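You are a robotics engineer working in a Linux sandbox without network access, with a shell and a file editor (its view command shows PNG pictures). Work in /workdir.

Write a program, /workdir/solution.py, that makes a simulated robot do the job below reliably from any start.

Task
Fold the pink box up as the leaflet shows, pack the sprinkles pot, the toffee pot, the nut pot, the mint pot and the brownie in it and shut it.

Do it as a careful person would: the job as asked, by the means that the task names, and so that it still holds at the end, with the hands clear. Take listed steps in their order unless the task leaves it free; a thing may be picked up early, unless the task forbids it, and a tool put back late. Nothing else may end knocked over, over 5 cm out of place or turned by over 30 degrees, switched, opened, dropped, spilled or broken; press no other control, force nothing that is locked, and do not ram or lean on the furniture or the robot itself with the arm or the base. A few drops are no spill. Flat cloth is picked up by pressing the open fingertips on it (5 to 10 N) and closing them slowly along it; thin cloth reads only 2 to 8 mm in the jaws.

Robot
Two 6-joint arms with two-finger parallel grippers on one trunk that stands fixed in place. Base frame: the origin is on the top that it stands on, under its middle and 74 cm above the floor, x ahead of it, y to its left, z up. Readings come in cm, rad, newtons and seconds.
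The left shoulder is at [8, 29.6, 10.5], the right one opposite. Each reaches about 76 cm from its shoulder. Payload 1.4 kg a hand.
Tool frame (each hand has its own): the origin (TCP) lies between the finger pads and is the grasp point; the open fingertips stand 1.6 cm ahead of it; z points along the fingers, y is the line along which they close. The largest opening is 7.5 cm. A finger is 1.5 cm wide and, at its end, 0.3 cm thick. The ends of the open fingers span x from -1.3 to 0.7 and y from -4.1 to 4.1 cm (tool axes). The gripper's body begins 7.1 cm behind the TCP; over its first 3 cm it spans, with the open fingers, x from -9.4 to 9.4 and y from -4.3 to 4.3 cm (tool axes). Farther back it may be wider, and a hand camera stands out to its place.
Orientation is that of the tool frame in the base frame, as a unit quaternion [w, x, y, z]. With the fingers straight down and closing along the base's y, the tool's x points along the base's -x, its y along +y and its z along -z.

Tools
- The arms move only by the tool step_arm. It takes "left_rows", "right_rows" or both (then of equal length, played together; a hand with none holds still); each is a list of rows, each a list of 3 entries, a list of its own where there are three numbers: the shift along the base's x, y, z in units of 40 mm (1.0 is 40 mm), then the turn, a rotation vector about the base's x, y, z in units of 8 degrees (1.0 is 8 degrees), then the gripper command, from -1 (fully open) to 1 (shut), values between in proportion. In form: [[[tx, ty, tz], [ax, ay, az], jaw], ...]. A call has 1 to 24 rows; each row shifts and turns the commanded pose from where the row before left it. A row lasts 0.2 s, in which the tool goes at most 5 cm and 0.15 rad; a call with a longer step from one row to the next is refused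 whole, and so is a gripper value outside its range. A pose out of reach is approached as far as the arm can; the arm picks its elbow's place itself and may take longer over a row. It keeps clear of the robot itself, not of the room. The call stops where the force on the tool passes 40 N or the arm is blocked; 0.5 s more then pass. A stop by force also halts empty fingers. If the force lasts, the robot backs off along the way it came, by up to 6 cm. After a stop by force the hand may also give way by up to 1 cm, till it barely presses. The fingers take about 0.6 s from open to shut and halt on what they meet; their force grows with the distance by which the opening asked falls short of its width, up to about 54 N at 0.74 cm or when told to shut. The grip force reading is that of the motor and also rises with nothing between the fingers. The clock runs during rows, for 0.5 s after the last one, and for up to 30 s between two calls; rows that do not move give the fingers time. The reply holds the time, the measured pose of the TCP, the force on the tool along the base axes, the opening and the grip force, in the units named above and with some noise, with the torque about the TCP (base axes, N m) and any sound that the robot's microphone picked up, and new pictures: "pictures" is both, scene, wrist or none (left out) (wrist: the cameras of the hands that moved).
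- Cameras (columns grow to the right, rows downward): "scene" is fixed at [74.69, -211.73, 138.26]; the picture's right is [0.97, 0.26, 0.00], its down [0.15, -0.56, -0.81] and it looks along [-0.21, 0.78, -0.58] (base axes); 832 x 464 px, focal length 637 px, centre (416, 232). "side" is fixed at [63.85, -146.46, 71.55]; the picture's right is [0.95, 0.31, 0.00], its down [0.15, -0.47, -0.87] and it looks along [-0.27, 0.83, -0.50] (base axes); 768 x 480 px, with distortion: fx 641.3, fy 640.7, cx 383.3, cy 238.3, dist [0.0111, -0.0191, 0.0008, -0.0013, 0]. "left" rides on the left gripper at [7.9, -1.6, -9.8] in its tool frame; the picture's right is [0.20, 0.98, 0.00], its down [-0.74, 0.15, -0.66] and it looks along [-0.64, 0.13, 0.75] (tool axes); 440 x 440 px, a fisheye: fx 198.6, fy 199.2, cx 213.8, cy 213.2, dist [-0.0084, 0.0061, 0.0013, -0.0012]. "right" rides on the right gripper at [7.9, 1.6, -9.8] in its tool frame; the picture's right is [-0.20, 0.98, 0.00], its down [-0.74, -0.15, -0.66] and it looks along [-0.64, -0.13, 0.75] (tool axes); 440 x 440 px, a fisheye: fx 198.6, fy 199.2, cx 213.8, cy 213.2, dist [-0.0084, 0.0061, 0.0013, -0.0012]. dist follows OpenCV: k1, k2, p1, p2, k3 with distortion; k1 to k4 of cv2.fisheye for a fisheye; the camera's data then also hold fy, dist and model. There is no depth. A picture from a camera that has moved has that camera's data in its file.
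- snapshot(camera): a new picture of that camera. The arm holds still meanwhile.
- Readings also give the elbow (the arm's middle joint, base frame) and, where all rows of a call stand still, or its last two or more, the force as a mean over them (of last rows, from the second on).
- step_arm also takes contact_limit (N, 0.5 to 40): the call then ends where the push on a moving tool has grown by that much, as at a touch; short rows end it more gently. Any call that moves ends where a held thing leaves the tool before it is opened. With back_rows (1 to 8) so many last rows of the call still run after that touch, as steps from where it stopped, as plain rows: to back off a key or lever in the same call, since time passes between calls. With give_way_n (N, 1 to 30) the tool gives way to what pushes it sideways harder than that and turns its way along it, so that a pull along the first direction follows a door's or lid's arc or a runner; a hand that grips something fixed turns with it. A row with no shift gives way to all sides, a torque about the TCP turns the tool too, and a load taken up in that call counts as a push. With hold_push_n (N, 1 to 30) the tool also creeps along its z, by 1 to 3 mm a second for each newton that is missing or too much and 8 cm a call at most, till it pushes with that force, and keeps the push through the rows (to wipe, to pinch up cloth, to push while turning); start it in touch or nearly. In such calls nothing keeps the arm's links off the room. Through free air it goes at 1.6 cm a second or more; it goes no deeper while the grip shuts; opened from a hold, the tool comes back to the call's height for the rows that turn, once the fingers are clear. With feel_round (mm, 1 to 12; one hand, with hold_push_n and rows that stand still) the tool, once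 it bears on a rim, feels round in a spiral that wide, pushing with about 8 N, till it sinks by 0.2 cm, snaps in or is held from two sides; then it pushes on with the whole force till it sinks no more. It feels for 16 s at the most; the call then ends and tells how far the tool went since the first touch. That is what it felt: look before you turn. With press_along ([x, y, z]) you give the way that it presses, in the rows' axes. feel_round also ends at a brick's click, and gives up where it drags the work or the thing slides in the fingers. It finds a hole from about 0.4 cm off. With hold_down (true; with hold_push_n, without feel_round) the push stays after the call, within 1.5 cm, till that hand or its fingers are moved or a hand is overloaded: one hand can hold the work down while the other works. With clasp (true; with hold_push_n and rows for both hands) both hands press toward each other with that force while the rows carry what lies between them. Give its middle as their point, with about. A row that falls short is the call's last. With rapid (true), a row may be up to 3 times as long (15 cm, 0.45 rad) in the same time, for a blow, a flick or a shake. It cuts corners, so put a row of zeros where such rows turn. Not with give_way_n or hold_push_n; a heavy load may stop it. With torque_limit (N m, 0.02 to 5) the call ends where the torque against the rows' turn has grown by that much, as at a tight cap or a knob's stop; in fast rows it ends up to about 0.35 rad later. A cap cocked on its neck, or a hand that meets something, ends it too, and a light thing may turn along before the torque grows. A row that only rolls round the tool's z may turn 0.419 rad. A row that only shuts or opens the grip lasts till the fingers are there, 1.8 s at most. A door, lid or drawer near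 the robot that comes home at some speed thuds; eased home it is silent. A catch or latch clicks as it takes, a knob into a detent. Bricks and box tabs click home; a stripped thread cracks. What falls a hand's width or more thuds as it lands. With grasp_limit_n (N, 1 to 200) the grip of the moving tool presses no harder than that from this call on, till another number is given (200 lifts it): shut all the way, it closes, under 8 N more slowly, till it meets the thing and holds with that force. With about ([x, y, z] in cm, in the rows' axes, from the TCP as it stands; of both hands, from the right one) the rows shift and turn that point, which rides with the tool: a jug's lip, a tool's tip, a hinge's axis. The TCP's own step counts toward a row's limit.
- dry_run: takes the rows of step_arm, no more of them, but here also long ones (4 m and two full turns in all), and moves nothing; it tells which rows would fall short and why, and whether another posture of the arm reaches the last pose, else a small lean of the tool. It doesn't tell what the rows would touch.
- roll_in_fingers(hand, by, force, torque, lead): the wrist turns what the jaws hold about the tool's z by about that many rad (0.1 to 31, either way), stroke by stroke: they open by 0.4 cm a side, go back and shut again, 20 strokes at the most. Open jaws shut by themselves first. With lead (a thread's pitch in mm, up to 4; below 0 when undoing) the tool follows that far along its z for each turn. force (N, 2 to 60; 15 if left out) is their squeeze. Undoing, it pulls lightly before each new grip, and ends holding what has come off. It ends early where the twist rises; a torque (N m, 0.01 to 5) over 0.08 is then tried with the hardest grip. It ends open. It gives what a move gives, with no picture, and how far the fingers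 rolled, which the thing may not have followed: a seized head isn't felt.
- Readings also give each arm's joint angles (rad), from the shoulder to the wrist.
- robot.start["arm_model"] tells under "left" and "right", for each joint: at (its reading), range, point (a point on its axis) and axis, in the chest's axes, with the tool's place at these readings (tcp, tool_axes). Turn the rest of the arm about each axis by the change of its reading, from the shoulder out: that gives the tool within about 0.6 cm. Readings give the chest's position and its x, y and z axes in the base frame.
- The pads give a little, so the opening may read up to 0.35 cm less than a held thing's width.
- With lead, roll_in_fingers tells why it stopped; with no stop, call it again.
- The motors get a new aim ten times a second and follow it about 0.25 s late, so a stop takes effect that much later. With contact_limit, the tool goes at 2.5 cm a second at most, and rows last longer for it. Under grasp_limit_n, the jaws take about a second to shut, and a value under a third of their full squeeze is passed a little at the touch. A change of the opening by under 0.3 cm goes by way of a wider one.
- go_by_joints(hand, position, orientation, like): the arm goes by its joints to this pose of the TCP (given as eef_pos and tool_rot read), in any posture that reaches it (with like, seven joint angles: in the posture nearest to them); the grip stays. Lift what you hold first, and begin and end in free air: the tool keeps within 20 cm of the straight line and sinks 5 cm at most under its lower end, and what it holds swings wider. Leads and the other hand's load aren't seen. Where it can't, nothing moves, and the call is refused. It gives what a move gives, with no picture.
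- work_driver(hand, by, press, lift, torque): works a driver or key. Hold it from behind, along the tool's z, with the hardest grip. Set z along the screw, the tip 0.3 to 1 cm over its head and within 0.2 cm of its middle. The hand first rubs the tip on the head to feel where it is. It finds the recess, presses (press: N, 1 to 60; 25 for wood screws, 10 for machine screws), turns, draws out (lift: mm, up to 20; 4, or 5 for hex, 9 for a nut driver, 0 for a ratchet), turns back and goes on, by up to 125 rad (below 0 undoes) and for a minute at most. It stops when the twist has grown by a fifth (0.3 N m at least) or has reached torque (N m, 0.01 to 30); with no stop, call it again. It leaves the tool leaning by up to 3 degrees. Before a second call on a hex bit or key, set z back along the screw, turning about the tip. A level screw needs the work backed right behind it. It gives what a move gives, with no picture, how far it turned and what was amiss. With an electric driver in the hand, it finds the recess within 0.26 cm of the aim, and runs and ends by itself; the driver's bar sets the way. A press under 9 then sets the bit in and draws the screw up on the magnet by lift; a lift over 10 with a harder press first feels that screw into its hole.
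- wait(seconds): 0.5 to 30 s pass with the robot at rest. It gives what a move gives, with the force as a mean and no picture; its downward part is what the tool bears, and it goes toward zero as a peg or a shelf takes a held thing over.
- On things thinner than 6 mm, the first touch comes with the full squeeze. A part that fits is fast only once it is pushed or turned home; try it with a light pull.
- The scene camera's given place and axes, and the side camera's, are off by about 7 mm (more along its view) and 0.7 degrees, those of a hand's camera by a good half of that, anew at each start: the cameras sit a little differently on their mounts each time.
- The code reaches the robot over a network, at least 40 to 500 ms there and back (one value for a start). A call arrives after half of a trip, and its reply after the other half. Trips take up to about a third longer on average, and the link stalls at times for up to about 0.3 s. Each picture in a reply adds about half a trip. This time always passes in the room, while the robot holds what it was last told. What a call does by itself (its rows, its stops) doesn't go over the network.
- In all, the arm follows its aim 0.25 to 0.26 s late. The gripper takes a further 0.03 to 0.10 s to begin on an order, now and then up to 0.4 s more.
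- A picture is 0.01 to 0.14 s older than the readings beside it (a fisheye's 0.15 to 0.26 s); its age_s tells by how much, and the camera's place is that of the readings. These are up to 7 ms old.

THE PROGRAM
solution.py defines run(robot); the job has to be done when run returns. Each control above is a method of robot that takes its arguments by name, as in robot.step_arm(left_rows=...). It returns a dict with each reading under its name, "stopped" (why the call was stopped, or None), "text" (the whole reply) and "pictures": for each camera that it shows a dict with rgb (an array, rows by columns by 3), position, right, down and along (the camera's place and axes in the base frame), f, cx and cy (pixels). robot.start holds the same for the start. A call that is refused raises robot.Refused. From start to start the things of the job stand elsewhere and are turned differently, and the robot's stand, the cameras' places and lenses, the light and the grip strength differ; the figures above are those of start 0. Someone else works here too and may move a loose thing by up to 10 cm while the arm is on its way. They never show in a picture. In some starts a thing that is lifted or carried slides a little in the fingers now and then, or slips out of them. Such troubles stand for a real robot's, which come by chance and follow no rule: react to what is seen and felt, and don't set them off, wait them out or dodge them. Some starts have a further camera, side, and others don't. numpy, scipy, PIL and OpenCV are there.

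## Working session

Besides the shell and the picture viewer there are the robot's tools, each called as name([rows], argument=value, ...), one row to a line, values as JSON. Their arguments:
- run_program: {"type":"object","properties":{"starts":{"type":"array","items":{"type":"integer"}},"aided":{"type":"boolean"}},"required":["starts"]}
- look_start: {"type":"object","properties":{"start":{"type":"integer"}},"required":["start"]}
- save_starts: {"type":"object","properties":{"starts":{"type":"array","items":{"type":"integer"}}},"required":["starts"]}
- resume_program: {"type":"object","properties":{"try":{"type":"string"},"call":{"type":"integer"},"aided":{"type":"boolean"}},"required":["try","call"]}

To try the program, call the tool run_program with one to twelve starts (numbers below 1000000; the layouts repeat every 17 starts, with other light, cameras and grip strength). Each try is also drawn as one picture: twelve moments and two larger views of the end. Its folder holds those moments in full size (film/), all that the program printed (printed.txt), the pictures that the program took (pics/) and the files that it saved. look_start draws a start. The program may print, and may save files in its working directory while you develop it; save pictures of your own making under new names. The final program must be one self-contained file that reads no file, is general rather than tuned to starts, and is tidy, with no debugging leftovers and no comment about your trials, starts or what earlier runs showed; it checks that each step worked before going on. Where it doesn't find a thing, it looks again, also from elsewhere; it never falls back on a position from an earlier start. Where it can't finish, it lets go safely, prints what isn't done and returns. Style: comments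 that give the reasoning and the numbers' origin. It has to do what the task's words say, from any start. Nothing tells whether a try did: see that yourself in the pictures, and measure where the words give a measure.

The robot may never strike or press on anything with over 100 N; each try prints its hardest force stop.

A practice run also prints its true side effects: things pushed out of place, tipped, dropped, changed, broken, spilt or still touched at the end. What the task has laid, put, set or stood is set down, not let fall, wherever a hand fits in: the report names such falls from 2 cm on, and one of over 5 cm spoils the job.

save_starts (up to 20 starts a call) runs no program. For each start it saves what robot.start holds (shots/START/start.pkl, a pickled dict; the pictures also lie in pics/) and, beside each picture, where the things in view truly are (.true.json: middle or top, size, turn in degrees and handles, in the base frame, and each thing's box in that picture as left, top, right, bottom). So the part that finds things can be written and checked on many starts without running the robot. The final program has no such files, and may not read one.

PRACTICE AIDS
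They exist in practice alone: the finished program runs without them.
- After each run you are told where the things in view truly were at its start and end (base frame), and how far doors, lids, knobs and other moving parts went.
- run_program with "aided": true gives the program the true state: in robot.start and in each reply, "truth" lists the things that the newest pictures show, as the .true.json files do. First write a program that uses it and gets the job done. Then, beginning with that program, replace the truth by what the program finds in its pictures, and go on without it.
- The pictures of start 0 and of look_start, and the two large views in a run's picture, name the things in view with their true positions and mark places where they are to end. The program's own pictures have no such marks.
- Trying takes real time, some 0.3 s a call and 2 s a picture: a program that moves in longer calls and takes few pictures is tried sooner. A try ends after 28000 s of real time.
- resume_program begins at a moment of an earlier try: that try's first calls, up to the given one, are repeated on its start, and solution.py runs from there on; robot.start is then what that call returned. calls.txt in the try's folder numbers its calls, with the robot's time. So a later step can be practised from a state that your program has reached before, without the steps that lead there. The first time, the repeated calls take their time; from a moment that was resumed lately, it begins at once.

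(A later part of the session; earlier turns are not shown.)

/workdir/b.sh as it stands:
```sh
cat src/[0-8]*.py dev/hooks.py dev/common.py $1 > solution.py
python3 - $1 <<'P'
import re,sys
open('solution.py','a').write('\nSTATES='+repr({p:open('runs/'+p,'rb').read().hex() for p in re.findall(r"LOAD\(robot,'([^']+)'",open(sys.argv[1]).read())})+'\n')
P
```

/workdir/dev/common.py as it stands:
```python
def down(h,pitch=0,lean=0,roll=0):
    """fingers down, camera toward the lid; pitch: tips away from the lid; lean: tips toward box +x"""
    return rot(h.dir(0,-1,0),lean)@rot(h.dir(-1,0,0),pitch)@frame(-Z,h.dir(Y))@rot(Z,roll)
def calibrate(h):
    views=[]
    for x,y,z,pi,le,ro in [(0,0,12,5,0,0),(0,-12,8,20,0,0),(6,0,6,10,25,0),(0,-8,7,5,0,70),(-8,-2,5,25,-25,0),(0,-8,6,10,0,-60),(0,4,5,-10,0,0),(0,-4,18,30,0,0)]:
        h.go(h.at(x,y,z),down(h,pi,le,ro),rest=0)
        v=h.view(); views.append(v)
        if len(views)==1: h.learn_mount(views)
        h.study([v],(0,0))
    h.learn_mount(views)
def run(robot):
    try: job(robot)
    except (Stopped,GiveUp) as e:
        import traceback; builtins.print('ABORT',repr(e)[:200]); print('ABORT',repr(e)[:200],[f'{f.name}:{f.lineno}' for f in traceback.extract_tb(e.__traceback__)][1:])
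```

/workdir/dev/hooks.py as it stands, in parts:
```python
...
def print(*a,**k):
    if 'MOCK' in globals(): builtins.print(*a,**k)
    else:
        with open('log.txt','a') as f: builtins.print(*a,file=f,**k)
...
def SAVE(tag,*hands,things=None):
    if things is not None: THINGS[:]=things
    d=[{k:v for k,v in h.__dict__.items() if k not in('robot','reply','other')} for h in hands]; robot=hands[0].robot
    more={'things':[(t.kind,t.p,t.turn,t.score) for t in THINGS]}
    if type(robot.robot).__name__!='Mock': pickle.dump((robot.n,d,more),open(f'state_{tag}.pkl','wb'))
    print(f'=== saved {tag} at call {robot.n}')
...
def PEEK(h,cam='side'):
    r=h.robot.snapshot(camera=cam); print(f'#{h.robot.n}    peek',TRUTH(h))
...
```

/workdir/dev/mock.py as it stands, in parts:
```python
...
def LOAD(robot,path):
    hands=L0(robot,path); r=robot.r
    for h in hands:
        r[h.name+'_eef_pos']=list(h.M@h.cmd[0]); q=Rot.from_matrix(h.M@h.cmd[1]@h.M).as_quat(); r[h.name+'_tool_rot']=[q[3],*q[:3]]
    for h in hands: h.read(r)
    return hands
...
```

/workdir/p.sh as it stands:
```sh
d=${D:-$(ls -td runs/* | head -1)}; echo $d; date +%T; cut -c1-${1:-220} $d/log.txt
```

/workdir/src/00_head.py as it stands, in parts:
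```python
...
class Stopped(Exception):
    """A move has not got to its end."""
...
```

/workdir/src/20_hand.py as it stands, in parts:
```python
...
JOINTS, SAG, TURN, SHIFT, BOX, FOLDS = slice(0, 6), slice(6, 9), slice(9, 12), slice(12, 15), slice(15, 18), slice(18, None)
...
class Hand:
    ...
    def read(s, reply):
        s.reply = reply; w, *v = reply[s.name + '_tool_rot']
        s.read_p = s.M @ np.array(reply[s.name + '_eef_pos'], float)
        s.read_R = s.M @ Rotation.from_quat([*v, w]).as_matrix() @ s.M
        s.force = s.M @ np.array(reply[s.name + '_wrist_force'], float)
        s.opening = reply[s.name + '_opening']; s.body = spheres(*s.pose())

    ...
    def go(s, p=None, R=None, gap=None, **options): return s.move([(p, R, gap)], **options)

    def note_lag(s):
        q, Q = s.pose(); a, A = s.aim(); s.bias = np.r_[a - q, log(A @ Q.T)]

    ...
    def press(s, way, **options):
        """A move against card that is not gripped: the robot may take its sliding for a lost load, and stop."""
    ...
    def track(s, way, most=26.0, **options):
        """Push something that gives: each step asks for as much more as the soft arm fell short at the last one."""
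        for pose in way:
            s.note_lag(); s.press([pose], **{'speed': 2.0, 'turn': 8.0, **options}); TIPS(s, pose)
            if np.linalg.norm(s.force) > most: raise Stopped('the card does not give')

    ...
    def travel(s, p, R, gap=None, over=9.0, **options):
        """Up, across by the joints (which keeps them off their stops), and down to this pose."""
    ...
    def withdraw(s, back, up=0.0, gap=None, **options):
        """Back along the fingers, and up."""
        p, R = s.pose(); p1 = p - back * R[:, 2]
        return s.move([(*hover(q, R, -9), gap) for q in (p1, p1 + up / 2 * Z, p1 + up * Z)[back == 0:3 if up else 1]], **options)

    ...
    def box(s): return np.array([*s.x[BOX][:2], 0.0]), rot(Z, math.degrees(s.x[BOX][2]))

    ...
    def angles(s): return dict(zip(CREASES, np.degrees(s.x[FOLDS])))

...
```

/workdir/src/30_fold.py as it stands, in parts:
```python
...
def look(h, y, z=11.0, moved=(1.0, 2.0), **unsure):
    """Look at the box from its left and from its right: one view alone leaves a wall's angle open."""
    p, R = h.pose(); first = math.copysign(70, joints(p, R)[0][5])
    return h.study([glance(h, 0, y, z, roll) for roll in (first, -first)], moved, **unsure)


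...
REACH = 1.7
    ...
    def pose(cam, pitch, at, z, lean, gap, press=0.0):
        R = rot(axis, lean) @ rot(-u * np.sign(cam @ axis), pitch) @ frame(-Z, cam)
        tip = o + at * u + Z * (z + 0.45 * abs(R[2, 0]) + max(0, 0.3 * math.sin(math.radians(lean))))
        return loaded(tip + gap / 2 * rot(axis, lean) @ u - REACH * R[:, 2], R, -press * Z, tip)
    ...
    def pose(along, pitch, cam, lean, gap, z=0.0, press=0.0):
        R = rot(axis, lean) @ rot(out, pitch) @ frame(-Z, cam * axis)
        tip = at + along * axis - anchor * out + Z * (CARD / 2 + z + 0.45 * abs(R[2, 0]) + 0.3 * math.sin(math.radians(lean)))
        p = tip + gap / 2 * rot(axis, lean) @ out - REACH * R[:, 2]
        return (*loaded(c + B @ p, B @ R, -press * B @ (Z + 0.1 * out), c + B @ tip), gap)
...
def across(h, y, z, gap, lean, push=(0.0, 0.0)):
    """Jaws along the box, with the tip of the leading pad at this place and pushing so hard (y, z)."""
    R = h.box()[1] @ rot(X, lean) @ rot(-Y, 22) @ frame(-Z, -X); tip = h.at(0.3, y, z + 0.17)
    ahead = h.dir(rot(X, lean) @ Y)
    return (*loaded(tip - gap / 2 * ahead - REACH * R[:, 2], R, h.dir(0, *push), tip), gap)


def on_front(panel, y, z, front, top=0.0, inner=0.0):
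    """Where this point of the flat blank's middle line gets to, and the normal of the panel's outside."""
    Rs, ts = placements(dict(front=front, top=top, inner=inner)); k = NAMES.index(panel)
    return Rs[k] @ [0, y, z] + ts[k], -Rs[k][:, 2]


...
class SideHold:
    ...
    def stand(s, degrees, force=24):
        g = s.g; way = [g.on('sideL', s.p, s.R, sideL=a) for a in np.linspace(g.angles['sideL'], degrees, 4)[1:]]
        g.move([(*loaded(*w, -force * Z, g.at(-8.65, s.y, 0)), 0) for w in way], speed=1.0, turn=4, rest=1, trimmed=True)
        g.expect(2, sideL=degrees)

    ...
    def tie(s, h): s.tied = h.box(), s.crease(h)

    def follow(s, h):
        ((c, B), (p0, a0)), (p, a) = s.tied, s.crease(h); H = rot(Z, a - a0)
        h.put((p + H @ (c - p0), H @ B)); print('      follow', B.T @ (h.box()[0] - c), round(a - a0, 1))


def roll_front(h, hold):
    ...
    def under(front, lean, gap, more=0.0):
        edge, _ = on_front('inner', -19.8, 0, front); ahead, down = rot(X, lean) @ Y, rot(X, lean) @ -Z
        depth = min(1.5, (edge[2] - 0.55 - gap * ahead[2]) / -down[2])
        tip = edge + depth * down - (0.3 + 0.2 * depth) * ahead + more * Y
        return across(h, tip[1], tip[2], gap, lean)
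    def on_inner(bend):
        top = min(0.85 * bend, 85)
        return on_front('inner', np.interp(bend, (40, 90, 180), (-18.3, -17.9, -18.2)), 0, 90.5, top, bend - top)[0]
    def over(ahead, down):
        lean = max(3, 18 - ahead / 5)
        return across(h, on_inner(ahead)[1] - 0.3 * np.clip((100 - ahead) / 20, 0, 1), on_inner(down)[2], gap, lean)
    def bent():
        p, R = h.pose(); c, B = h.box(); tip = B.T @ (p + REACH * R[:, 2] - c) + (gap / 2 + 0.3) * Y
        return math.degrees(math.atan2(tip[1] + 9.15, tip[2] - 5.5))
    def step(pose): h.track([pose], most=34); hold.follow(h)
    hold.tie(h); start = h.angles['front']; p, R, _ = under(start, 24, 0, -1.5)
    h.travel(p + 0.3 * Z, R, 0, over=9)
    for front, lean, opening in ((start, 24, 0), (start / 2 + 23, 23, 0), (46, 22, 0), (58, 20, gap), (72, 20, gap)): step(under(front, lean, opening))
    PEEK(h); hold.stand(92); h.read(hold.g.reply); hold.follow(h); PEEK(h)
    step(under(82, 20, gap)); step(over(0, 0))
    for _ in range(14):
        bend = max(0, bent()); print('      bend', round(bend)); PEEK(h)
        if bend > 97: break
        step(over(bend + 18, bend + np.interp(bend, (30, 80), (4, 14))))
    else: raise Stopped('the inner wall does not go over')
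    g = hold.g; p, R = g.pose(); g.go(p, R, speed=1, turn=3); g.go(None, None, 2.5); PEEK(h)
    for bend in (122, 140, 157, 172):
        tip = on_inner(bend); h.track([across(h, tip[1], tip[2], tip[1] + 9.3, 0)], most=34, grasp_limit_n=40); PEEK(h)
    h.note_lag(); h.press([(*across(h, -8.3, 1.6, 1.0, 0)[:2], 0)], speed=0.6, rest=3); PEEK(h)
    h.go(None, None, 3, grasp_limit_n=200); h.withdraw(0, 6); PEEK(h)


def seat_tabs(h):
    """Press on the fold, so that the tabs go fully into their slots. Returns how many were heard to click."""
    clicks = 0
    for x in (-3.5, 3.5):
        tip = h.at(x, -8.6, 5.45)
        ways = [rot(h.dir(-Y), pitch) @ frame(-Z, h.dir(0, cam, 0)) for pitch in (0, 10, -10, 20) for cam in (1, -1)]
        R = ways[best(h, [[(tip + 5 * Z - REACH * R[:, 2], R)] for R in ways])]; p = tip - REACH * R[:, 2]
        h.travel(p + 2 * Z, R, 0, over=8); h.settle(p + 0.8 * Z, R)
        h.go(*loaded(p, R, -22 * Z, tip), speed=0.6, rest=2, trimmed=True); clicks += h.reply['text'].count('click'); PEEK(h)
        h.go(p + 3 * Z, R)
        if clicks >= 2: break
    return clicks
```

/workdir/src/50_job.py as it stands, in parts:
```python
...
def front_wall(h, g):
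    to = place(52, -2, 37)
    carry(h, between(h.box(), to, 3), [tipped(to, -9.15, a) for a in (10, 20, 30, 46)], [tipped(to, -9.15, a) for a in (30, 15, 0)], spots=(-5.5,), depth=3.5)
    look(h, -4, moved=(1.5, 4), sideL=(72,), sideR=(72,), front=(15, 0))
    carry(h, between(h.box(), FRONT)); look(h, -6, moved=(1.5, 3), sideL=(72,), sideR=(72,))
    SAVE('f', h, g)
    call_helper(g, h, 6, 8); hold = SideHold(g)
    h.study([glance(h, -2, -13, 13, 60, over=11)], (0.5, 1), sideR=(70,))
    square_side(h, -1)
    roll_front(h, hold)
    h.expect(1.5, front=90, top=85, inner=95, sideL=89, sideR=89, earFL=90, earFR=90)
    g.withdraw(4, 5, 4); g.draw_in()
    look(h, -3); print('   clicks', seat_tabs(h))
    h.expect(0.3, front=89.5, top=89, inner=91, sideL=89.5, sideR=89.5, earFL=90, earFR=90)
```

```bash
cd /workdir && sed -n 1,48p src/10_vision.py | cut -c1-200; grep -l "bend" runs/05*/printed.txt
```

```text
# ---------------------------------------------------------------- cameras
class Camera:
    """A picture with its lens; R (columns: right, down, along) and p place it."""
    def __init__(s, pic):
        s.rgb = pic['rgb']; s.pic = pic
        s.p = np.array(pic['position'], float)
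        u, _, vt = np.linalg.svd(np.stack([pic['right'], pic['down'], pic['along']], 1).astype(float))
        s.R = u @ vt
        s.f = np.array([pic['f'], pic.get('fy', pic['f'])]); s.c = np.array([pic['cx'], pic['cy']])
        s.model = pic.get('model'); s.k = pic.get('dist')
    def lens(s, Q):
        x, y, z = Q[..., 0], Q[..., 1], Q[..., 2]
        if s.model == 'fisheye':
            r = np.hypot(x, y) + 1e-9; t = np.arctan2(r, z); k = s.k; t2 = np.minimum(t * t, 2.0)
            g = t * (1 + t2 * (k[0] + t2 * (k[1] + t2 * (k[2] + t2 * k[3])))) / r
            a, b = x * g, y * g
        else:
            z = np.maximum(z, 1e-3); a, b = x / z, y / z
            if s.model == 'radial':
                k1, k2, p1, p2, k3 = s.k; r2 = np.minimum(a * a + b * b, 1.5); g = 1 + r2 * (k1 + r2 * (k2 + r2 * k3))
                a, b = a * g + 2 * p1 * a * b + p2 * (r2 + 2 * a * a), b * g + p1 * (r2 + 2 * b * b) + 2 * p2 * a * b
        return np.stack([a, b], -1) * s.f + s.c
    def project(s, P): return s.lens((np.asarray(P, float) - s.p) @ s.R)
    def local_rays(s, uv):
        want = (np.asarray(uv, float) - s.c) / s.f; ab = want.copy()
        for _ in range(6):
            if s.model == 'fisheye':
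                t = np.linalg.norm(ab, axis=-1, keepdims=True) + 1e-9
                Q = np.concatenate([ab / t * np.sin(t), np.cos(t)], -1)
            else:
                Q = np.concatenate([ab, np.ones_like(ab[..., :1])], -1)
            ab += want - (s.lens(Q) - s.c) / s.f
        return Q / np.linalg.norm(Q, axis=-1, keepdims=True)
    def rays(s, uv): return s.local_rays(uv) @ s.R.T
    def on_plane(s, uv, z):
        d = s.rays(uv); return s.p + d * ((z - s.p[2]) / d[..., 2:3])
def sample(img, uv):
    uv = np.asarray(uv, np.float32); sh = uv.shape[:-1]; uv = uv.reshape(-1, 2)
    n = len(uv); pad = -n % 256
    m = np.vstack([uv, np.zeros((pad, 2), np.float32)]).reshape(-1, 256, 2)
    out = cv2.remap(img, m[..., 0], m[..., 1], cv2.INTER_LINEAR, borderMode=cv2.BORDER_REPLICATE)
    return out.reshape(n + pad, -1)[:n].reshape(sh + img.shape[2:])
# ---------------------------------------------------------------- the blank
# Box frame: origin on the table under the middle of the base, +y toward the lid, z up.
CARD = 0.3
def make_panels():
    """name -> (parent, point on the crease, direction from the crease to the free edge, outline)."""
    def both(half): return half + [(-x, y) for x, y in half[::-1]]
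runs/056_start3/printed.txt
runs/057_start3/printed.txt
```

```bash
cd /workdir && sed -n 48,72p src/10_vision.py | cut -c1-220; for f in runs/056_start3/printed.txt runs/057_start3/printed.txt; do echo $f; grep -v follow $f | sed 's/ [a-z_]*:\([0-9]*\) *t=[0-9]*/ \1/; s/  */ /g; s/box\[.*F\[/F[/; s/BOX.*tilt0//; s/earB.=[0-9]* //g; s/ off .*//' | grep -v bend | paste -sd' ' | sed 's/ #\([0-9]*[rl]\)/\n#\1/g' | grep "top=[5-9]" | cut -c1-170 | head -14; done
```

```text
    def both(half): return half + [(-x, y) for x, y in half[::-1]]
    P = {'base': (None, None, None, both([(8.65, -9.15), (8.65, 9.15)])),
         'front': ('base', (0, -9.15), (0, -1), both([(8.65, -14.27), (8.65, -9.15)])),
         'top': ('front', (0, -14.27), (0, -1), both([(8.3, -14.94), (8.35, -14.27)])),
         'inner': ('top', (0, -14.94), (0, -1), both([(3.05, -19.8), (3.1, -20.1), (6.3, -20.1), (6.35, -19.8), (8.05, -19.8), (8.3, -14.94)])),
         'back': ('base', (0, 9.15), (0, 1), both([(8.65, 9.15), (8.65, 14.28)])),
         'lid': ('back', (0, 14.28), (0, 1), both([(8.25, 14.28), (8.25, 31.6)])),
         'flap': ('lid', (0, 31.6), (0, 1), both([(7.75, 31.6), (7.0, 35.8)]))}
    for s, n in ((-1, 'L'), (1, 'R')):
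        def m(points): return [(s * x, y) for x, y in points]
        P['side' + n] = ('base', (s * 8.65, 0), (s, 0), m([(8.65, -8.8), (13.8, -8.8), (13.8, 8.8), (8.65, 8.8)]))
        for e, w in ((-1, 'earF'), (1, 'earB')):
            P[w + n] = ('side' + n, (0, e * 8.8), (0, e), m([(9.05, e * 8.8), (13.6, e * 8.8), (13.6, e * 12.75), (12.65, e * 14.72), (9.05, e * 14.72)]))
        P['wing' + n] = ('lid', (s * 8.25, 0), (s, 0), m([(8.25, 14.85), (9.0, 15.0), (10.0, 15.65), (10.8, 16.5), (11.8, 18.0), (12.6, 19.6), (12.6, 29.3), (8.25, 31.0)]))
    return P
PANELS = make_panels()
NAMES = list(PANELS)
CREASES = NAMES[1:]
SLOTS = [[(s * 2.92, -8.73), (s * 6.53, -8.73), (s * 6.53, -8.28), (s * 2.92, -8.28)] for s in (-1, 1)]
GRID, CORNER = 20, np.array([-15.0, -21.0])
def make_map():
    ids = np.full((58 * GRID, 30 * GRID), -1, np.int16)
    for i, poly in [(i, PANELS[n][3]) for i, n in enumerate(NAMES)] + [(-1, q) for q in SLOTS]:
        cv2.fillPoly(ids, [np.round((np.array(poly) - CORNER) * GRID).astype(np.int32)], i)
    return ids
runs/056_start3/printed.txt
#236r 920 F[-0. -4. 2.] o=3.59/3.60 g=0.1   tips [ 0.3 -12.7 8.1] [ 0.3 -9.3 9.3] #237 peek  earFL=87 earFR=89 front=85 inner=5 sideL=66 sideR=92 top=6
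#250r 920 F[ 1. -10. 12.] o=3.51/3.60 g=0.0   tips [ 0.7 -10.4 6. ] [ 0.7 -6.9 6.2] #251 peek  earFL=116 earFR=90 front=91 inner=8 sideL=75 sideR=92 top=63  !! other arm 
#252r 920 F[ 1. -10. 19.] o=3.51/3.60 g=0.0   tips [ 0.6 -10.2 5.6] [ 0.6 -6.7 5.8] #253 peek  earFL=118 earFR=90 front=91 inner=11 sideL=78 sideR=92 top=67  !! other arm
runs/057_start3/printed.txt
#246r 928 F[ 1. -4. -0.] o=4.12/4.10 g=0.0   tips [ 0.1 -15.6 7.4] [ 0.1 -11.8 9. ] #247 peek  earFL=90 earFR=87 front=70 inner=6 sideR=67 top=7
#248l 896 F[-3. 2. 18.] o=0.2/0.00 g=56.7  #249 peek  earFL=90 earFR=89 front=71 inner=6 sideR=92 top=7
#251r 928 F[-0. -4. 2.] o=4.13/4.10 g=0.0   tips [ 0.2 -13.2 8.3] [ 0.2 -9.3 9.6] #252 peek  earFL=90 earFR=90 front=86 inner=5 sideR=92 top=6
#253r 928 F[-1. -3. 3.] o=4.09/4.10 g=0.0   tips [ 0.4 -12.2 8.6] [ 0.4 -8.2 9.5] #254 peek  earFL=91 earFR=90 front=90 inner=7 sideL=75 sideR=92 top=8
#263r 928 F[ 1. -3. 5.] o=4.09/4.10 g=0.0   tips [ 0.4 -9.6 6.8] [ 0.4 -5.5 7.1] #264 peek  earFL=107 earFR=90 front=91 inner=13 sideL=79 sideR=92 top=58
#265r 928 F[ 1. -2. 8.] o=4.1/4.10 g=0.2   tips [ 0.3 -9.4 6.1] [ 0.4 -5.3 6.4] #266 peek  earFL=111 earFR=90 front=90 inner=16 sideL=82 sideR=92 top=66  !! other arm 4.9
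#267r 928 F[-1. -2. 11.] o=4.1/4.10 g=0.0   tips [ 0.4 -9.4 5.4] [ 0.4 -5.3 5.7] #268 peek  earFL=112 earFR=90 front=90 inner=27 sideL=86 sideR=92 top=67  !! other arm 4.
#269r 928 F[ 1. -1. 10.] o=4.1/4.10 g=0.0   tips [ 0.2 -9.6 4.7] [ 0.3 -5.5 4.9] #270 peek  earFL=110 earFR=90 front=90 inner=41 sideL=91 sideR=92 top=68  !! other arm 4.
#271r 928 F[-1. -1. 22.] o=4.14/4.10 g=0.2   tips [ 0.2 -9.7 4.3] [ 0.3 -5.6 4.6] #272 peek  earFL=108 earFR=90 front=90 inner=46 sideL=92 sideR=92 top=66  !! other arm 3
#274l 939 F[ 1. -1. 1.] o=2.54/2.50 g=0.0  #275 peek  earFL=105 earFR=94 front=91 inner=56 sideL=92 sideR=92 top=62  !! other arm 2.8 5 5 roll_front:941
#276r 941 F[ 1. -2. 5.] o=3.48/3.45 g=2.0   tips [ 0.2 -9.3 3.3] [ 0.1 -5.9 3.3] #277 peek  earFL=93 earFR=93 front=91 inner=60 sideL=88 sideR=88 top=74  !! other arm 3.0
#278r 941 F[ 2. -0. 4.] o=2.9/2.89 g=0.0   tips [ 0.1 -9.2 3. ] [ 0.1 -6.3 3. ] #279 peek  earFL=93 earFR=93 front=90 inner=66 sideL=88 sideR=88 top=82  !! other arm 3.6 
#282r 941 F[-1. 3. 3.] o=2.15/2.17 g=2.0   tips [ 0.2 -9.1 2.3] [ 0.2 -7. 2.4] #283 peek  earFL=90 earFR=90 front=89 inner=69 sideL=89 sideR=89 top=91  !! other arm 4.0 5
#284r 941 F[-0. -0. 8.] o=1.56/1.43 g=17.9   tips [ 0.1 -8.9 2.3] [ 0.2 -7.4 2.3] #285 peek  earFL=91 earFR=91 front=90 inner=91 sideL=88 sideR=89 top=76  !! other arm 4.
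```

```bash
cd /workdir; grep -l "flatten" runs/*/printed.txt | tr '\n' ' '; for f in $(grep -l "flatten" runs/*/printed.txt | tail -4); do echo $f; grep -A14 "flatten" $f | grep -E "peek|fit" | sed 's/.*| T://; s/BOX.*tilt0//' | cut -c1-100 | head -6; done
```

```text
runs/041_start3/printed.txt runs/041_start3/printed.txt
#139    peek  earFR=-2 sideL=84 sideR=79
#141    peek  earFR=-2 sideL=100 sideR=79
#143    peek  earFR=-2 sideL=113 sideR=79
#145    peek  earFR=-2 sideL=117 sideR=79
#147    peek  earFR=-2 sideL=131 sideR=79
#149    peek  earBL=-7 earFL=-7 earFR=-2 sideL=138 sideR=79
```

```bash
cd /workdir && python3 - <<'E'
s=open('src/30_fold.py').read()
a=s.index("    def on_inner(bend):"); b=s.index("def seat_tabs")
s=s[:a]+'''    def on_inner(bend):
        top = min(0.85 * bend, 85)
        return on_front('inner', np.interp(bend, (40, 90, 180), (-18.3, -18.7, -18.4)), 0, 90.5, top, bend - top)[0]
    def over(ahead, down):
        lean = max(3, 18 - ahead / 5)
        return across(h, on_inner(ahead)[1] - 0.3 * np.clip((100 - ahead) / 20, 0, 1), on_inner(down)[2], gap if ahead < 60 else 5.2, lean)
    def bent():
        p, R = h.pose(); c, B = h.box(); tip = B.T @ (p + REACH * R[:, 2] - c) + (h.opening / 2 + 0.3) * Y
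        return math.degrees(math.atan2(tip[1] + 9.15, tip[2] - 5.5))
    def step(pose): h.track([pose], most=36); hold.follow(h)
    def bend_to(goal):
        for _ in range(14):
            bend = max(0, bent()); print('      bend', round(bend)); PEEK(h)
            if bend > goal: return
            step(over(bend + 18, bend + np.interp(bend, (30, 80), (4, 14))))
        raise Stopped('the inner wall does not go over')
    hold.tie(h); start = h.angles['front']; p, R, _ = under(start, 24, 0, -1.5)
    h.travel(p + 0.3 * Z, R, 0, over=9)
    for front, lean, opening in ((start, 24, 0), (start / 2 + 23, 23, 0), (46, 22, 0), (58, 20, gap), (72, 20, gap)): step(under(front, lean, opening))
    PEEK(h); hold.stand(95); h.read(hold.g.reply); hold.follow(h); PEEK(h)
    step(under(82, 20, gap)); step(over(0, 0)); bend_to(84)
    for up in (78, 72, 78):
        bias = h.bias
        h.press([over(up, up)], speed=0.6); PEEK(h); h.bias = bias; h.press([over(96, 96)], speed=0.6); print('      bend', round(bent())); PEEK(h)
    bend_to(97)
    g = hold.g; p, R = g.pose(); g.go(p, R, speed=1, turn=3); g.go(None, None, 2.5); PEEK(h)
    for bend in (112, 126, 140, 157, 172):
        tip = on_inner(bend); h.track([across(h, tip[1], tip[2], tip[1] + 9.45, 0)], most=38, grasp_limit_n=40); PEEK(h)
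    h.note_lag(); h.press([(*across(h, -8.3, 1.6, 1.0, 0)[:2], 0)], speed=0.6, rest=3); PEEK(h)
    h.go(None, None, 3, grasp_limit_n=200); h.withdraw(0, 6); PEEK(h)


'''+s[b:]
open('src/30_fold.py','w').write(s)
s=open('src/50_job.py').read()
s=s.replace("""    SAVE('f', h, g)
""","""    SAVE('f', h, g); roll(h, g)


def roll(h, g):
""")
open('src/50_job.py','w').write(s)
E
cat > dev/e5.py <<'E'
def job(robot):
    h,g=LOAD(robot,'062_start26/state_f.pkl')
    look(h, -6, moved=(1, 2), sideL=(72,), sideR=(72,))
    roll(h,g); SAVE('d',h,g)
E
sh b.sh dev/e5.py; python3 dev/mock.py 26 | tail; cat > t.sh <<'E'
sh p.sh 400 | sed 's/ [a-z_]*:\([0-9]*\) *t=[0-9]*/ \1/; s/  */ /g; s/box\[.*F\[/F[/; s/BOX.*tilt0//; s/earB.=[0-9]* //g; s/ off .*//; s/#[0-9]* peek//; s/\. / /g; s/\.\]/]/' | grep -v "follow\|!!" | paste -sd' ' | sed 's/ #\([0-9]*\)/\n#\1/g; s/  */ /g' | cut -c1-${1:-190}
E
```

```text
Traceback (most recent call last):
  File "/workdir/dev/mock.py", line 36, in <module>
    T=cam.truth(int(sys.argv[1]))['pink box']
      ~~~~~~~~~~~~~~~~~~~~~~~~~~~^^^^^^^^^^^^
KeyError: 'pink box'
```

```bash
cd /workdir && ls shots | tr '\n' ' '; python3 dev/mock.py 9 | tail
```

```text
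0 1 10 1000 11 12 123457 13 14 15 16 17 18 19 2 21 3 35 39 4 6 7 8 9    !! other arm 2.6 row 0 of 1 right step:1108
   !! other arm 2.6 row 0 of 3 right roll_front:1122
   !! other arm 2.6 row 2 of 3 right roll_front:1122
   !! other arm 2.7 row 0 of 4 right roll_front:1122
   !! other arm 2.6 row 3 of 4 right roll_front:1122
   !! other arm 2.6 row 0 of 3 right roll_front:1122
   !! other arm 2.6 row 2 of 3 right roll_front:1122
   !! other arm 2.1 row 0 of 1 right roll_front:1126
   !! other arm 2.6 row 0 of 1 right roll_front:1126
mock done
```

resume_program(try="062_start26", call=272, aided=true)

```text
start 26: the program ran to its end; ended at 806 s after 109 calls; force stops 0; side effects: none; picture: runs/063_start26/film.png
truly, at the start (base frame, cm): pink box middle [27.6, -28.6, 0.2], turned 55.0 degrees; sprinkles pot middle [55.1, -45.6, 1.4], turned -38.0 degrees; pink box inside top [27.5, -28.5, 0.3], turned 55.0 degrees; toffee pot middle [20.1, 0.4, 1.4], turned -152.0 degrees; nut pot middle [35.6, -57.5, 1.4], turned 55.0 degrees; mint pot middle [42.3, -67.2, 1.4], turned -33.0 degrees; brownie middle [63.3, -55.0, 1.2], turned 154.0 degrees; black shaft seal middle [28.3, 15.6, 0.7], turned -43.0 degrees; pink box left side middle [21.1, -37.8, 0.2], turned to 0.0 degrees (shut 90.0, open 0.0); pink box left front ear middle [30.8, -44.5, 0.2], turned to -0.0 degrees (shut 90.0, open 0.0); pink box left back ear middle [11.6, -31.0, 0.2], turned to 0.0 degrees (shut 90.0, open 0.0); pink box front wall middle [37.2, -35.3, 0.2], turned to -0.0 degrees (shut 90.0, open 0.0); pink box wall top middle [39.6, -37.0, 0.2], turned to -0.0 degrees (shut 90.0, open 0.0); pink box inner wall middle [41.9, -38.6, 0.2], turned to 0.0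 degrees (shut 90.0, open 0.0); pink box back wall middle [18.0, -21.8, 0.2], turned to -0.0 degrees (shut 90.0, open 0.0); pink box left lid wing middle [2.7, -23.6, 0.2], turned to 0.0 degrees (shut 90.0, open 0.0)
truly, at the end (base frame, cm): pink box middle [29.2, -28.7, 0.2], turned 49.0 degrees; sprinkles pot middle [58.4, -41.3, 1.4], turned -32.0 degrees; pink box inside top [29.1, -28.6, 0.3], turned 49.0 degrees; toffee pot middle [23.0, 3.0, 1.4], turned 135.0 degrees; nut pot middle [65.4, -44.2, 1.4], turned 85.0 degrees; mint pot middle [64.4, -37.6, 1.4], turned 13.0 degrees; brownie middle [63.3, -55.0, 1.2], turned 154.0 degrees; pink box inner wall middle [36.7, -35.2, 6.1], turned to 48.7 degrees (shut 90.0, open 0.0); pink box right front ear middle [40.0, -29.6, 3.3], turned to 91.9 degrees (shut 90.0, open 0.0); pink box wall top middle [38.4, -36.7, 4.5], turned to 50.2 degrees (shut 90.0, open 0.0); pink box front wall middle [37.3, -35.8, 2.2], turned to 52.2 degrees (shut 90.0, open 0.0); pink box left front ear middle [31.5, -39.3, 3.4], turned to 92.3 degrees (shut 90.0, open 0.0); pink box right side middle [35.3, -21.7, 2.6], turned to 75.9 degrees (shut 90.0, open 0.0); pink box left side middle [23.1, -35.7, 2.6], turned to 74.8 degrees (shut 90.0, open 0.0); pink box right back ear middle [26.5, -17.7, 3.3], turned to 80.1 degrees (shut 90.0, open 0.0); pink box left back ear middle [18.2, -27.9, 3.4], turned to 90.7 degrees (shut 90.0, open 0.0)
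truly, parts that move: pink box left side turns from 90 (shut) to 0 (open) degrees: 0 at the start, -0.1 to 136.9 on the way, 74.8 at the end; pink box left front ear turns from 90 (shut) to 0 (open) degrees: -0 at the start, -5.3 to 172 on the way, 92.3 at the end; pink box left back ear turns from 90 (shut) to 0 (open) degrees: 0 at the start, -5 to 171.2 on the way, 90.7 at the end; pink box front wall turns from 90 (shut) to 0 (open) degrees: -0 at the start, -0.6 to 90.6 on the way, 52.2 at the end; pink box wall top turns from 90 (shut) to 0 (open) degrees: -0 at the start, -0 to 94.6 on the way, 50.2 at the end; pink box inner wall turns from 90 (shut) to 0 (open) degrees: 0 at the start, 0 to 85 on the way, 48.7 at the end; pink box back wall turns from 90 (shut) to 0 (open) degrees: -0 at the start, -6.9 to 8 on the way, 5.2 at the end; pink box left lid wing turns from 90 (shut) to 0 (open) degrees: 0 at the start, 0 to 0.1 on the way, 0.1 at the end
```

```bash
cd /workdir && sh t.sh 175 | sed -n '/sideR=9/,$p' | sed 's/ g=[0-9.]*//; s/tips \[ *[-0-9.]* /[/; s/\] \[ *[-0-9.]* /] [/' | head -48
```

```text
#307l 1076 F[-5 3 24] o=0.23/0.00 earFL=91 earFR=91 front=69 inner=6 sideR=92 top=7
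#309r 1108 F[ 0 -3 -0] o=4.05/4.10 [-14.7 7.9] [-10.9 9.3]
#310r 1108 F[ 0 -3 1] o=4.06/4.10 [-12.9 8.4] [-9.1 9.7] bend 7 earFL=91 earFR=91 front=86 inner=5 sideR=92 top=6
#312r 1108 F[-0 -4 3] o=4.07/4.10 [-11.8 8.7] [-7.8 9.6] bend 25 earFL=92 earFR=91 front=90 inner=8 sideL=75 sideR=92 top=10
#314r 1108 F[-1 -5 5] o=4.07/4.10 [-11.2 8.5] [-7.1 9.1] bend 35 earFL=94 earFR=91 front=91 inner=13 sideL=75 sideR=92 top=19
#316r 1108 F[-1 -5 4] o=4.07/4.10 [-10.4 8 ] [-6.4 8.5] bend 48 earFL=98 earFR=91 front=91 inner=13 sideL=75 sideR=92 top=32
#318r 1108 F[ 0 -6 3] o=5.16/5.20 [-10.8 7.6] [-5.6 8 ] bend 59 earFL=102 earFR=91 front=91 inner=13 sideL=76 sideR=92 top=44
#320r 1108 F[ 1 -4 4] o=5.16/5.20 [-10.4 7 ] [-5.3 7.4] bend 68 earFL=107 earFR=91 front=91 inner=13 sideL=78 sideR=92 top=55
#322r 1108 F[ 1 -3 6] o=5.16/5.20 [-10.1 6.3] [-5 6.5] bend 79 earFL=111 earFR=91 front=90 inner=15 sideL=81 sideR=92 top=65
#324r 1108 F[ 1 -3 12] o=5.16/5.20 [-10 5.4] [-4.9 5.7] bend 90 earFL=113 earFR=91 front=90 inner=27 sideL=86 sideR=92 top=67
#326r 1122 F[1 1 0] o=5.13/5.20 earFL=108 earFR=91 front=90 inner=20 sideL=83 sideR=92 top=63
#328r 1122 F[-0 -4 10] o=5.14/5.20 bend 94 earFL=109 earFR=91 front=90 inner=34 sideL=88 sideR=92 top=66
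#330r 1122 F[1 2 1] o=5.16/5.20 earFL=102 earFR=91 front=90 inner=22 sideL=82 sideR=92 top=56
#332r 1122 F[-0 -4 7] o=5.15/5.20 bend 96 earFL=104 earFR=91 front=90 inner=37 sideL=88 sideR=92 top=66
#334r 1122 F[-0 1 -0] o=5.14/5.20 earFL=100 earFR=91 front=90 inner=26 sideL=83 sideR=92 top=58
#336r 1122 F[ 1 -3 6] o=5.17/5.20 bend 95 earFL=100 earFR=91 front=90 inner=36 sideL=86 sideR=92 top=64 bend 95 earFL=100 earFR=91 front=90 inner=36 sideL=86 sideR=92 to
#339r 1108 F[-1 -1 7] o=5.14/5.20 [-9.7 4.1] [-4.6 4.4] bend 104 earFL=99 earFR=91 front=90 inner=47 sideL=88 sideR=92 top=65
#341l 1124 F[-5 8 3] o=0.23/0.00 
#342l 1124 F[0 0 1] o=2.54/2.50 earFL=98 earFR=91 front=90 inner=46 sideL=88 sideR=88 top=67
#344r 1126 F[-0 -2 4] o=4.44/4.48 [-9.2 4 ] [-4.8 4.1] earFL=96 earFR=92 front=90 inner=47 sideL=88 sideR=87 top=70
#346r 1126 F[-1 -1 5] o=4.07/4.03 [-9.2 3.5] [-5.1 3.5] earFL=94 earFR=94 front=91 inner=52 sideL=88 sideR=88 top=74
#348r 1126 F[0 1 4] o=3.73/3.41 [-9.7 2.8] [-5.9 2.8] earFL=91 earFR=91 front=90 inner=55 sideL=89 sideR=89 top=87
#350r 1126 F[-1 3 3] o=2.38/2.50 [-9.4 2.4] [-7 2.4] earFL=90 earFR=90 front=89 inner=58 sideL=90 sideR=90 top=94
#352r 1126 F[-2 3 12] o=1.83/1.62 [-9.3 2.3] [-7.4 2.3] earFL=90 earFR=90 front=90 inner=80 sideL=89 sideR=89 top=84
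#354r 1127 F[-1 2 26] o=1.7/0.00 earFL=91 earFR=91 front=90 inner=85 sideL=89 sideR=89 top=80
#356r 1128 F[-0 -1 2] o=2.96/3.00 
#357r 1128 F[ 0 1 -1] o=2.99/3.00 BOX[25.1,-26.7,3.3] 48 tilt15 back=8 earFL=89 earFR=89 front=88 inner=77 sideL=88 sideR=88 top=73
#359l 1320 F[-1 1 -1] o=4.05/4.00 
#360l 1320 F[ 1 -2 2] o=7.5/7.50 
#361r 1321 F[-1 1 -2] o=7.47/7.50 
#364r 1321 F[ 2 -1 1] o=7.47/7.50 
#365 fit r 45/93+135/231 26/31+90/226 box[ 25.2 -27.2] 46.9 | T: earFL=89 earFR=88 front=52 inner=49 sideL=75 sideR=76 top=50
#366r 1138 F[-0 1 1] o=0.0/0.00 
#367r 1138 F[-1 2 9] o=0.0/0.00 
#368r 1138 F[-2 5 11] o=0.0/0.00 
#369r 1138 F[-3 3 16] o=0.0/0.00 
#370r 1138 F[-2 3 12] o=0.0/0.00 
#371r 1139 F[-2 4 31] o=0.0/0.00 earFL=131 earFR=128 front=73 inner=58 sideL=92 sideR=92 top=56
#373r 1140 F[-0 -1 -1] o=0.0/0.00 
#374r 1138 F[-1 0 0] o=0.0/0.00 
#375r 1138 F[ 0 -1 0] o=0.0/0.00 
#376r 1138 F[-0 -1 -1] o=0.0/0.00 
#377r 1138 F[-0 -0 -1] o=0.0/0.00 
#378r 1138 F[ 0 -1 -1] o=0.0/0.00 
#379r 1139 F[ 0 -1 1] o=0.0/0.00 earFL=92 earFR=92 front=52 inner=49 sideL=75 sideR=76 top=50
#381r 1140 F[-0 0 -1] o=0.0/0.00 clicks 0 === saved d at call 381
```

```bash
cd /workdir && for f in runs/057_start3/printed.txt runs/058_start3/printed.txt; do echo $f; grep -v follow $f | sed 's/ [a-z_]*:\([0-9]*\) *t=[0-9]*/ \1/; s/  */ /g; s/err\[.*F\[/F[/; s/BOX.*tilt0//; s/earB.=[0-9]* //g; s/ off .*//; s/#[0-9]* peek//' | grep -v "bend\|!!" | paste -sd' ' | sed 's/ #\([0-9]*[rl]\)/\n#\1/g' | grep -A7 "o=1.[0-9]*/1" | cut -c1-200 | head -12; done; sh p.sh 250 | grep -E "^#35[2467]"
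```

```text
runs/057_start3/printed.txt
#284r 941 box[-0.48 -8.18 3.92] F[-0. -0. 8.] o=1.56/1.43 g=17.9   tips [ 0.1 -8.9 2.3] [ 0.2 -7.4 2.3]   earFL=91 earFR=91 front=90 inner=91 sideL=88 sideR=89 top=76
#286r 942 box[-0.33 -8.64 3.65] F[-3. 2. 22.] o=0.91/0.00 g=33.9    earFL=90 earFR=90 front=90 inner=103 sideL=89 sideR=89 top=77
#288r 943 box[ 0. -9.17 3.32] F[-1. 1. 0.] o=2.97/3.00 g=0.1 
#289r 943 box[ 0.36 -9.63 9.23] F[ 0. -1. -1.] o=2.97/3.00 g=0.0    earFL=90 earFR=90 front=90 inner=102 sideL=89 sideR=89 top=77 === saved d at call 290
runs/058_start3/printed.txt
#352r roll_front:1126 t=758 box[-0.19 -8.37  3.89] err[-0.08  0.68  0.15] r[ 2.  -0.5 -1.3] F[-2.  3. 12.] o=1.83/1.62 g=25.8  
#354r roll_front:1127 t=761 box[-0.28 -8.38  3.59] err[-0.04  1.12  0.39] r[ 3.1 -0.7 -1.3] F[-1.  2. 26.] o=1.7/0.00 g=32.0  
#356r roll_front:1128 t=764 box[-0.29 -9.13  3.12] err[-0.06  0.39 -0.09] r[ 1.1 -0.3 -0.4] F[-0. -1.  2.] o=2.96/3.00 g=0.4  
#357r roll_front:1128 t=765 box[-0.04 -9.76  8.7 ] err[ 0.24 -0.62 -0.42] r[-1.1 -0.7 -0.4] F[ 0.  1. -1.] o=2.99/3.00 g=1.8  
```

```bash
cd /workdir && python3 - <<'E'
s=open('src/30_fold.py').read()
a=s.index("    for up in (78, 72, 78):"); b=s.index("def seat_tabs")
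s=s[:a]+'''    # The fold has pushed the free side's ear into the tray, where it would wedge the wall. Rocking lets it slide back.
    for _ in range(3):
        bias = h.bias; h.press([over(72, 72)], speed=0.6); h.bias = bias; h.press([over(96, 96)], speed=0.6)
    bend_to(97)
    g = hold.g; p, R = g.pose(); g.go(p, R, speed=1, turn=3); g.go(None, None, 2.5); PEEK(h)
    for bend in (112, 126, 140):
        tip = on_inner(bend); h.track([across(h, tip[1], tip[2], tip[1] + 9.45, 0)], most=38, grasp_limit_n=40); PEEK(h)
    for _ in range(3):
        for z in (2.0, 1.5): h.track([across(h, -6.7, z, 2.7, 0)], most=38, grasp_limit_n=200)
        # The tabs ride over the base to their slots and lift the fold as they do, so the hand must not bear down.
        p, R = h.pose(); h.press([(p + 0.1 * Z, R, 0)] if h.go(p, R, rest=1) is None else [], rest=4); PEEK(h)
        if h.opening < 1.25: break
    else: raise Stopped('the tabs do not reach their slots')
    h.go(None, None, 4); h.withdraw(0, 6); PEEK(h)


'''+s[b:]
s=s.replace("p, R = h.pose(); h.press([(p + 0.1 * Z, R, 0)] if h.go(p, R, rest=1) is None else [], rest=4); PEEK(h)","p, R = h.pose(); h.go(p, R, rest=1); h.press([(None, None, 0)], rest=4); PEEK(h)")
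open('src/30_fold.py','w').write(s)
E
sh b.sh dev/e5.py; python3 dev/mock.py 9 | grep -v "other arm 2" | tail
```

```text
mock done
```

resume_program(try="062_start26", call=272, aided=true)

```text
start 26: the program ran to its end; ended at 803 s after 102 calls; force stops 0; side effects: none; picture: runs/064_start26/film.png
truly, at the start (base frame, cm): pink box middle [27.6, -28.6, 0.2], turned 55.0 degrees; sprinkles pot middle [55.1, -45.6, 1.4], turned -38.0 degrees; pink box inside top [27.5, -28.5, 0.3], turned 55.0 degrees; toffee pot middle [20.1, 0.4, 1.4], turned -152.0 degrees; nut pot middle [35.6, -57.5, 1.4], turned 55.0 degrees; mint pot middle [42.3, -67.2, 1.4], turned -33.0 degrees; brownie middle [63.3, -55.0, 1.2], turned 154.0 degrees; black shaft seal middle [28.3, 15.6, 0.7], turned -43.0 degrees; pink box left side middle [21.1, -37.8, 0.2], turned to 0.0 degrees (shut 90.0, open 0.0); pink box left front ear middle [30.8, -44.5, 0.2], turned to -0.0 degrees (shut 90.0, open 0.0); pink box left back ear middle [11.6, -31.0, 0.2], turned to 0.0 degrees (shut 90.0, open 0.0); pink box front wall middle [37.2, -35.3, 0.2], turned to -0.0 degrees (shut 90.0, open 0.0); pink box wall top middle [39.6, -37.0, 0.2], turned to -0.0 degrees (shut 90.0, open 0.0); pink box inner wall middle [41.9, -38.6, 0.2], turned to 0.0 degrees (shut 90.0, open 0.0); pink box back wall middle [18.0, -21.8, 0.2], turned to -0.0 degrees (shut 90.0, open 0.0); pink box left lid wing middle [2.7, -23.6, 0.2], turned to 0.0 degrees (shut 90.0, open 0.0)
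truly, at the end (base frame, cm): pink box middle [22.6, -25.0, 0.2], turned 48.0 degrees; sprinkles pot middle [58.4, -41.3, 1.4], turned -32.0 degrees; pink box inside top [22.5, -24.9, 0.3], turned 48.0 degrees; toffee pot middle [23.0, 3.0, 1.4], turned 135.0 degrees; nut pot middle [65.4, -44.2, 1.4], turned 85.0 degrees; mint pot middle [64.4, -37.6, 1.4], turned 13.0 degrees; brownie middle [63.3, -55.0, 1.2], turned 154.0 degrees; pink box wall top middle [29.3, -30.9, 5.4], turned to 69.9 degrees (shut 90.0, open 0.0); pink box right front ear middle [33.1, -26.5, 2.8], turned to 89.6 degrees (shut 90.0, open 0.0); pink box inner wall middle [29.0, -30.6, 3.0], turned to 108.2 degrees (shut 90.0, open 0.0); pink box front wall middle [29.5, -31.1, 2.7], turned to 89.7 degrees (shut 90.0, open 0.0); pink box left front ear middle [25.4, -35.2, 2.8], turned to 89.6 degrees (shut 90.0, open 0.0); pink box right side middle [28.4, -18.5, 2.7], turned to 88.3 degrees (shut 90.0, open 0.0); pink box left side middle [16.9, -31.5, 2.7], turned to 88.3 degrees (shut 90.0, open 0.0); pink box right lid wing middle [12.0, -1.9, 0.2], turned to 0.7 degrees (shut 90.0, open 0.0); pink box right back ear middle [19.6, -14.4, 2.8], turned to 80.0 degrees (shut 90.0, open 0.0)
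truly, parts that move: pink box left side turns from 90 (shut) to 0 (open) degrees: 0 at the start, 0 to 92 on the way, 88.3 at the end; pink box left front ear turns from 90 (shut) to 0 (open) degrees: -0 at the start, -0 to 113.1 on the way, 89.6 at the end; pink box left back ear turns from 90 (shut) to 0 (open) degrees: 0 at the start, 0 to 91.4 on the way, 90.5 at the end; pink box front wall turns from 90 (shut) to 0 (open) degrees: -0 at the start, -0 to 90.6 on the way, 89.7 at the end; pink box wall top turns from 90 (shut) to 0 (open) degrees: -0 at the start, -0 to 97.6 on the way, 69.9 at the end; pink box inner wall turns from 90 (shut) to 0 (open) degrees: 0 at the start, 0 to 109.1 on the way, 108.2 at the end; pink box back wall turns from 90 (shut) to 0 (open) degrees: -0 at the start, -0.1 to 0.2 on the way, -0.1 at the end; pink box left lid wing turns from 90 (shut) to 0 (open) degrees: 0 at the start, 0 to 0 on the way, 0 at the end
```

```bash
cd /workdir && sh t.sh 185 | sed -n '/^#33[5-9]l/,$p' | sed 's/tips \[ *[-0-9.]* /[/; s/\] \[ *[-0-9.]* /] [/' | head -48;  sh p.sh 250 | grep -E "seat_tabs" | cut -c1-140
```

```text
#335l 1124 F[-4 4 6] o=0.24/0.00 g=56.3 
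#336l 1124 F[ 1 -1 1] o=2.55/2.50 g=0.1 earFL=98 earFR=91 front=90 inner=45 sideL=88 sideR=92 top=66
#338r 1126 F[-1 -4 5] o=4.45/4.48 g=0.1 [-9.2 4 ] [-4.8 4.1] earFL=97 earFR=93 front=91 inner=45 sideL=88 sideR=88 top=71
#340r 1126 F[-1 1 4] o=4.03/4.03 g=0.1 [-9.2 3.5] [-5.2 3.5] earFL=94 earFR=93 front=90 inner=47 sideL=88 sideR=88 top=79
#342r 1126 F[-0 1 2] o=3.67/3.41 g=1.1 [-9.6 2.7] [-5.9 2.7] earFL=92 earFR=92 front=90 inner=49 sideL=90 sideR=90 top=92
#344r 1128 F[0 1 5] o=2.51/2.70 g=2.0 [-9.4 2.4] [-6.9 2.4]
#345r 1128 F[ 1 -0 1] o=2.63/2.70 g=0.4 [-9.6 1.7] [-7 1.6]
#346r 1130 F[0 0 1] o=2.71/2.70 g=0.0 
#347r 1130 F[-2 0 2] o=0.88/0.00 g=38.4 earFL=90 earFR=90 front=90 inner=109 sideL=88 sideR=88 top=71
#349r 1133 F[-0 1 -0] o=3.95/4.00 g=0.0 
#350r 1133 F[-0 -0 -1] o=3.95/4.00 g=0.0 earFL=90 earFR=90 front=90 inner=109 sideL=88 sideR=88 top=70
#352l 1325 F[ 1 -2 0] o=4.05/4.00 g=0.0 
#353l 1325 F[ 1 -2 2] o=7.52/7.50 g=0.1 
#354r 1326 F[-1 0 -2] o=7.45/7.50 g=0.1 
#357r 1326 F[ 1 -1 1] o=7.45/7.50 g=0.0 
#358 fit r 41/85+141/225 15/15+106/166 box[ 23.1 -25.4] 47.1 | T: earFL=90 earFR=90 front=90 inner=109 sideL=88 sideR=88 top=70
#359r 1143 F[ 0 -0 1] o=0.01/0.00 g=42.8 
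#360r 1143 F[-0 0 -0] o=0.01/0.00 g=42.7 
#361r 1143 F[ 1 -2 1] o=0.01/0.00 g=42.6 
#362r 1143 F[ 1 -2 1] o=0.01/0.00 g=43.0 
#363r 1143 F[-0 -1 0] o=0.01/0.00 g=43.3 
#364r 1144 F[-2 -2 25] o=0.01/0.00 g=43.1 earFL=90 earFR=90 front=90 inner=108 sideL=88 sideR=88 top=70
#366r 1145 F[-0 -1 -1] o=0.01/0.00 g=43.0 
#367r 1143 F[-0 -0 0] o=0.01/0.00 g=43.2 
#368r 1143 F[-0 -0 1] o=0.01/0.00 g=43.5 
#369r 1143 F[-2 2 -1] o=0.01/0.00 g=43.0 
#370r 1143 F[ 0 1 -1] o=0.01/0.00 g=43.0 
#371r 1143 F[ 1 -1 0] o=0.01/0.00 g=43.4 
#372r 1144 F[-1 -1 25] o=0.01/0.00 g=42.9 earFL=90 earFR=90 front=90 inner=108 sideL=88 sideR=88 top=70
#374r 1145 F[ 1 0 -1] o=0.01/0.00 g=43.3 clicks 0 === saved d at call 374
#359r seat_tabs:1143  t=784 box[-3.99 -8.51  9.09] err[-0.2   0.1  -0.04] r[ 0.4  1.  -0.7] F[ 0. -0.  1.] o=0.01/0.00 g=42.8  
#360r seat_tabs:1143  t=785 box[-3.98 -8.45  7.86] err[-0.19  0.16 -0.07] r[ 0.7  0.9 -0.4] F[-0.  0. -0.] o=0.01/0.00 g=42.7  
#361r seat_tabs:1143  t=786 box[-3.74 -8.81  7.79] err[-0.14 -0.04 -0.2 ] r[ 0.7  0.7 -0.6] F[ 1. -2.  1.] o=0.01/0.00 g=42.6  
#362r seat_tabs:1143  t=788 box[-3.64 -8.8   7.91] err[ 0.01 -0.22 -0.21] r[ 0.3  0.5 -0.7] F[ 1. -2.  1.] o=0.01/0.00 g=43.0  
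#363r seat_tabs:1143  t=789 box[-3.72 -8.7   7.86] err[ 0.08 -0.31 -0.27] r[-0.1  0.1 -0.7] F[-0. -1.  0.] o=0.01/0.00 g=43.3  
#364r seat_tabs:1144  t=791 box[-4.07 -8.37  6.99] err[0.61 0.63 0.53] r[ 2.2 -2.  -1. ] F[-2. -2. 25.] o=0.01/0.00 g=43.1  
#366r seat_tabs:1145  t=792 box[-3.59 -9.17  9.6 ] err[ 0.2  -0.55 -0.52] r[-0.8  0.2  0.5] F[-0. -1. -1.] o=0.01/0.00 g=43.0  
#367r seat_tabs:1143  t=794 box[ 3.07 -8.32  9.05] err[-0.14  0.29 -0.07] r[0.7 0.1 0.5] F[-0. -0.  0.] o=0.01/0.00 g=43.2  
#368r seat_tabs:1143  t=795 box[ 3.07 -8.34  7.85] err[-0.14  0.27 -0.08] r[0.8 0.1 0.4] F[-0. -0.  1.] o=0.01/0.00 g=43.5  
#369r seat_tabs:1143  t=796 box[ 3.28 -8.78  7.79] err[-0.07  0.1  -0.22] r[0.8 0.1 0.4] F[-2.  2. -1.] o=0.01/0.00 g=43.0  
#370r seat_tabs:1143  t=798 box[ 3.27 -8.8   7.83] err[-0.01 -0.09 -0.31] r[0.6 0.1 0.2] F[ 0.  1. -1.] o=0.01/0.00 g=43.0  
#371r seat_tabs:1143  t=799 box[ 3.36 -8.7   7.99] err[ 0.14 -0.18 -0.25] r[ 0.2 -0.2  0.1] F[ 1. -1.  0.] o=0.01/0.00 g=43.4  
#372r seat_tabs:1144  t=801 box[ 2.77 -8.49  7.06] err[0.61 0.51 0.67] r[ 2.  -2.4 -0.7] F[-1. -1. 25.] o=0.01/0.00 g=42.9  
#374r seat_tabs:1145  t=802 box[ 3.26 -9.09  9.58] err[ 0.05 -0.48 -0.55] r[-0.6  0.1 -0.3] F[ 1.  0. -1.] o=0.01/0.00 g=43.3  
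```

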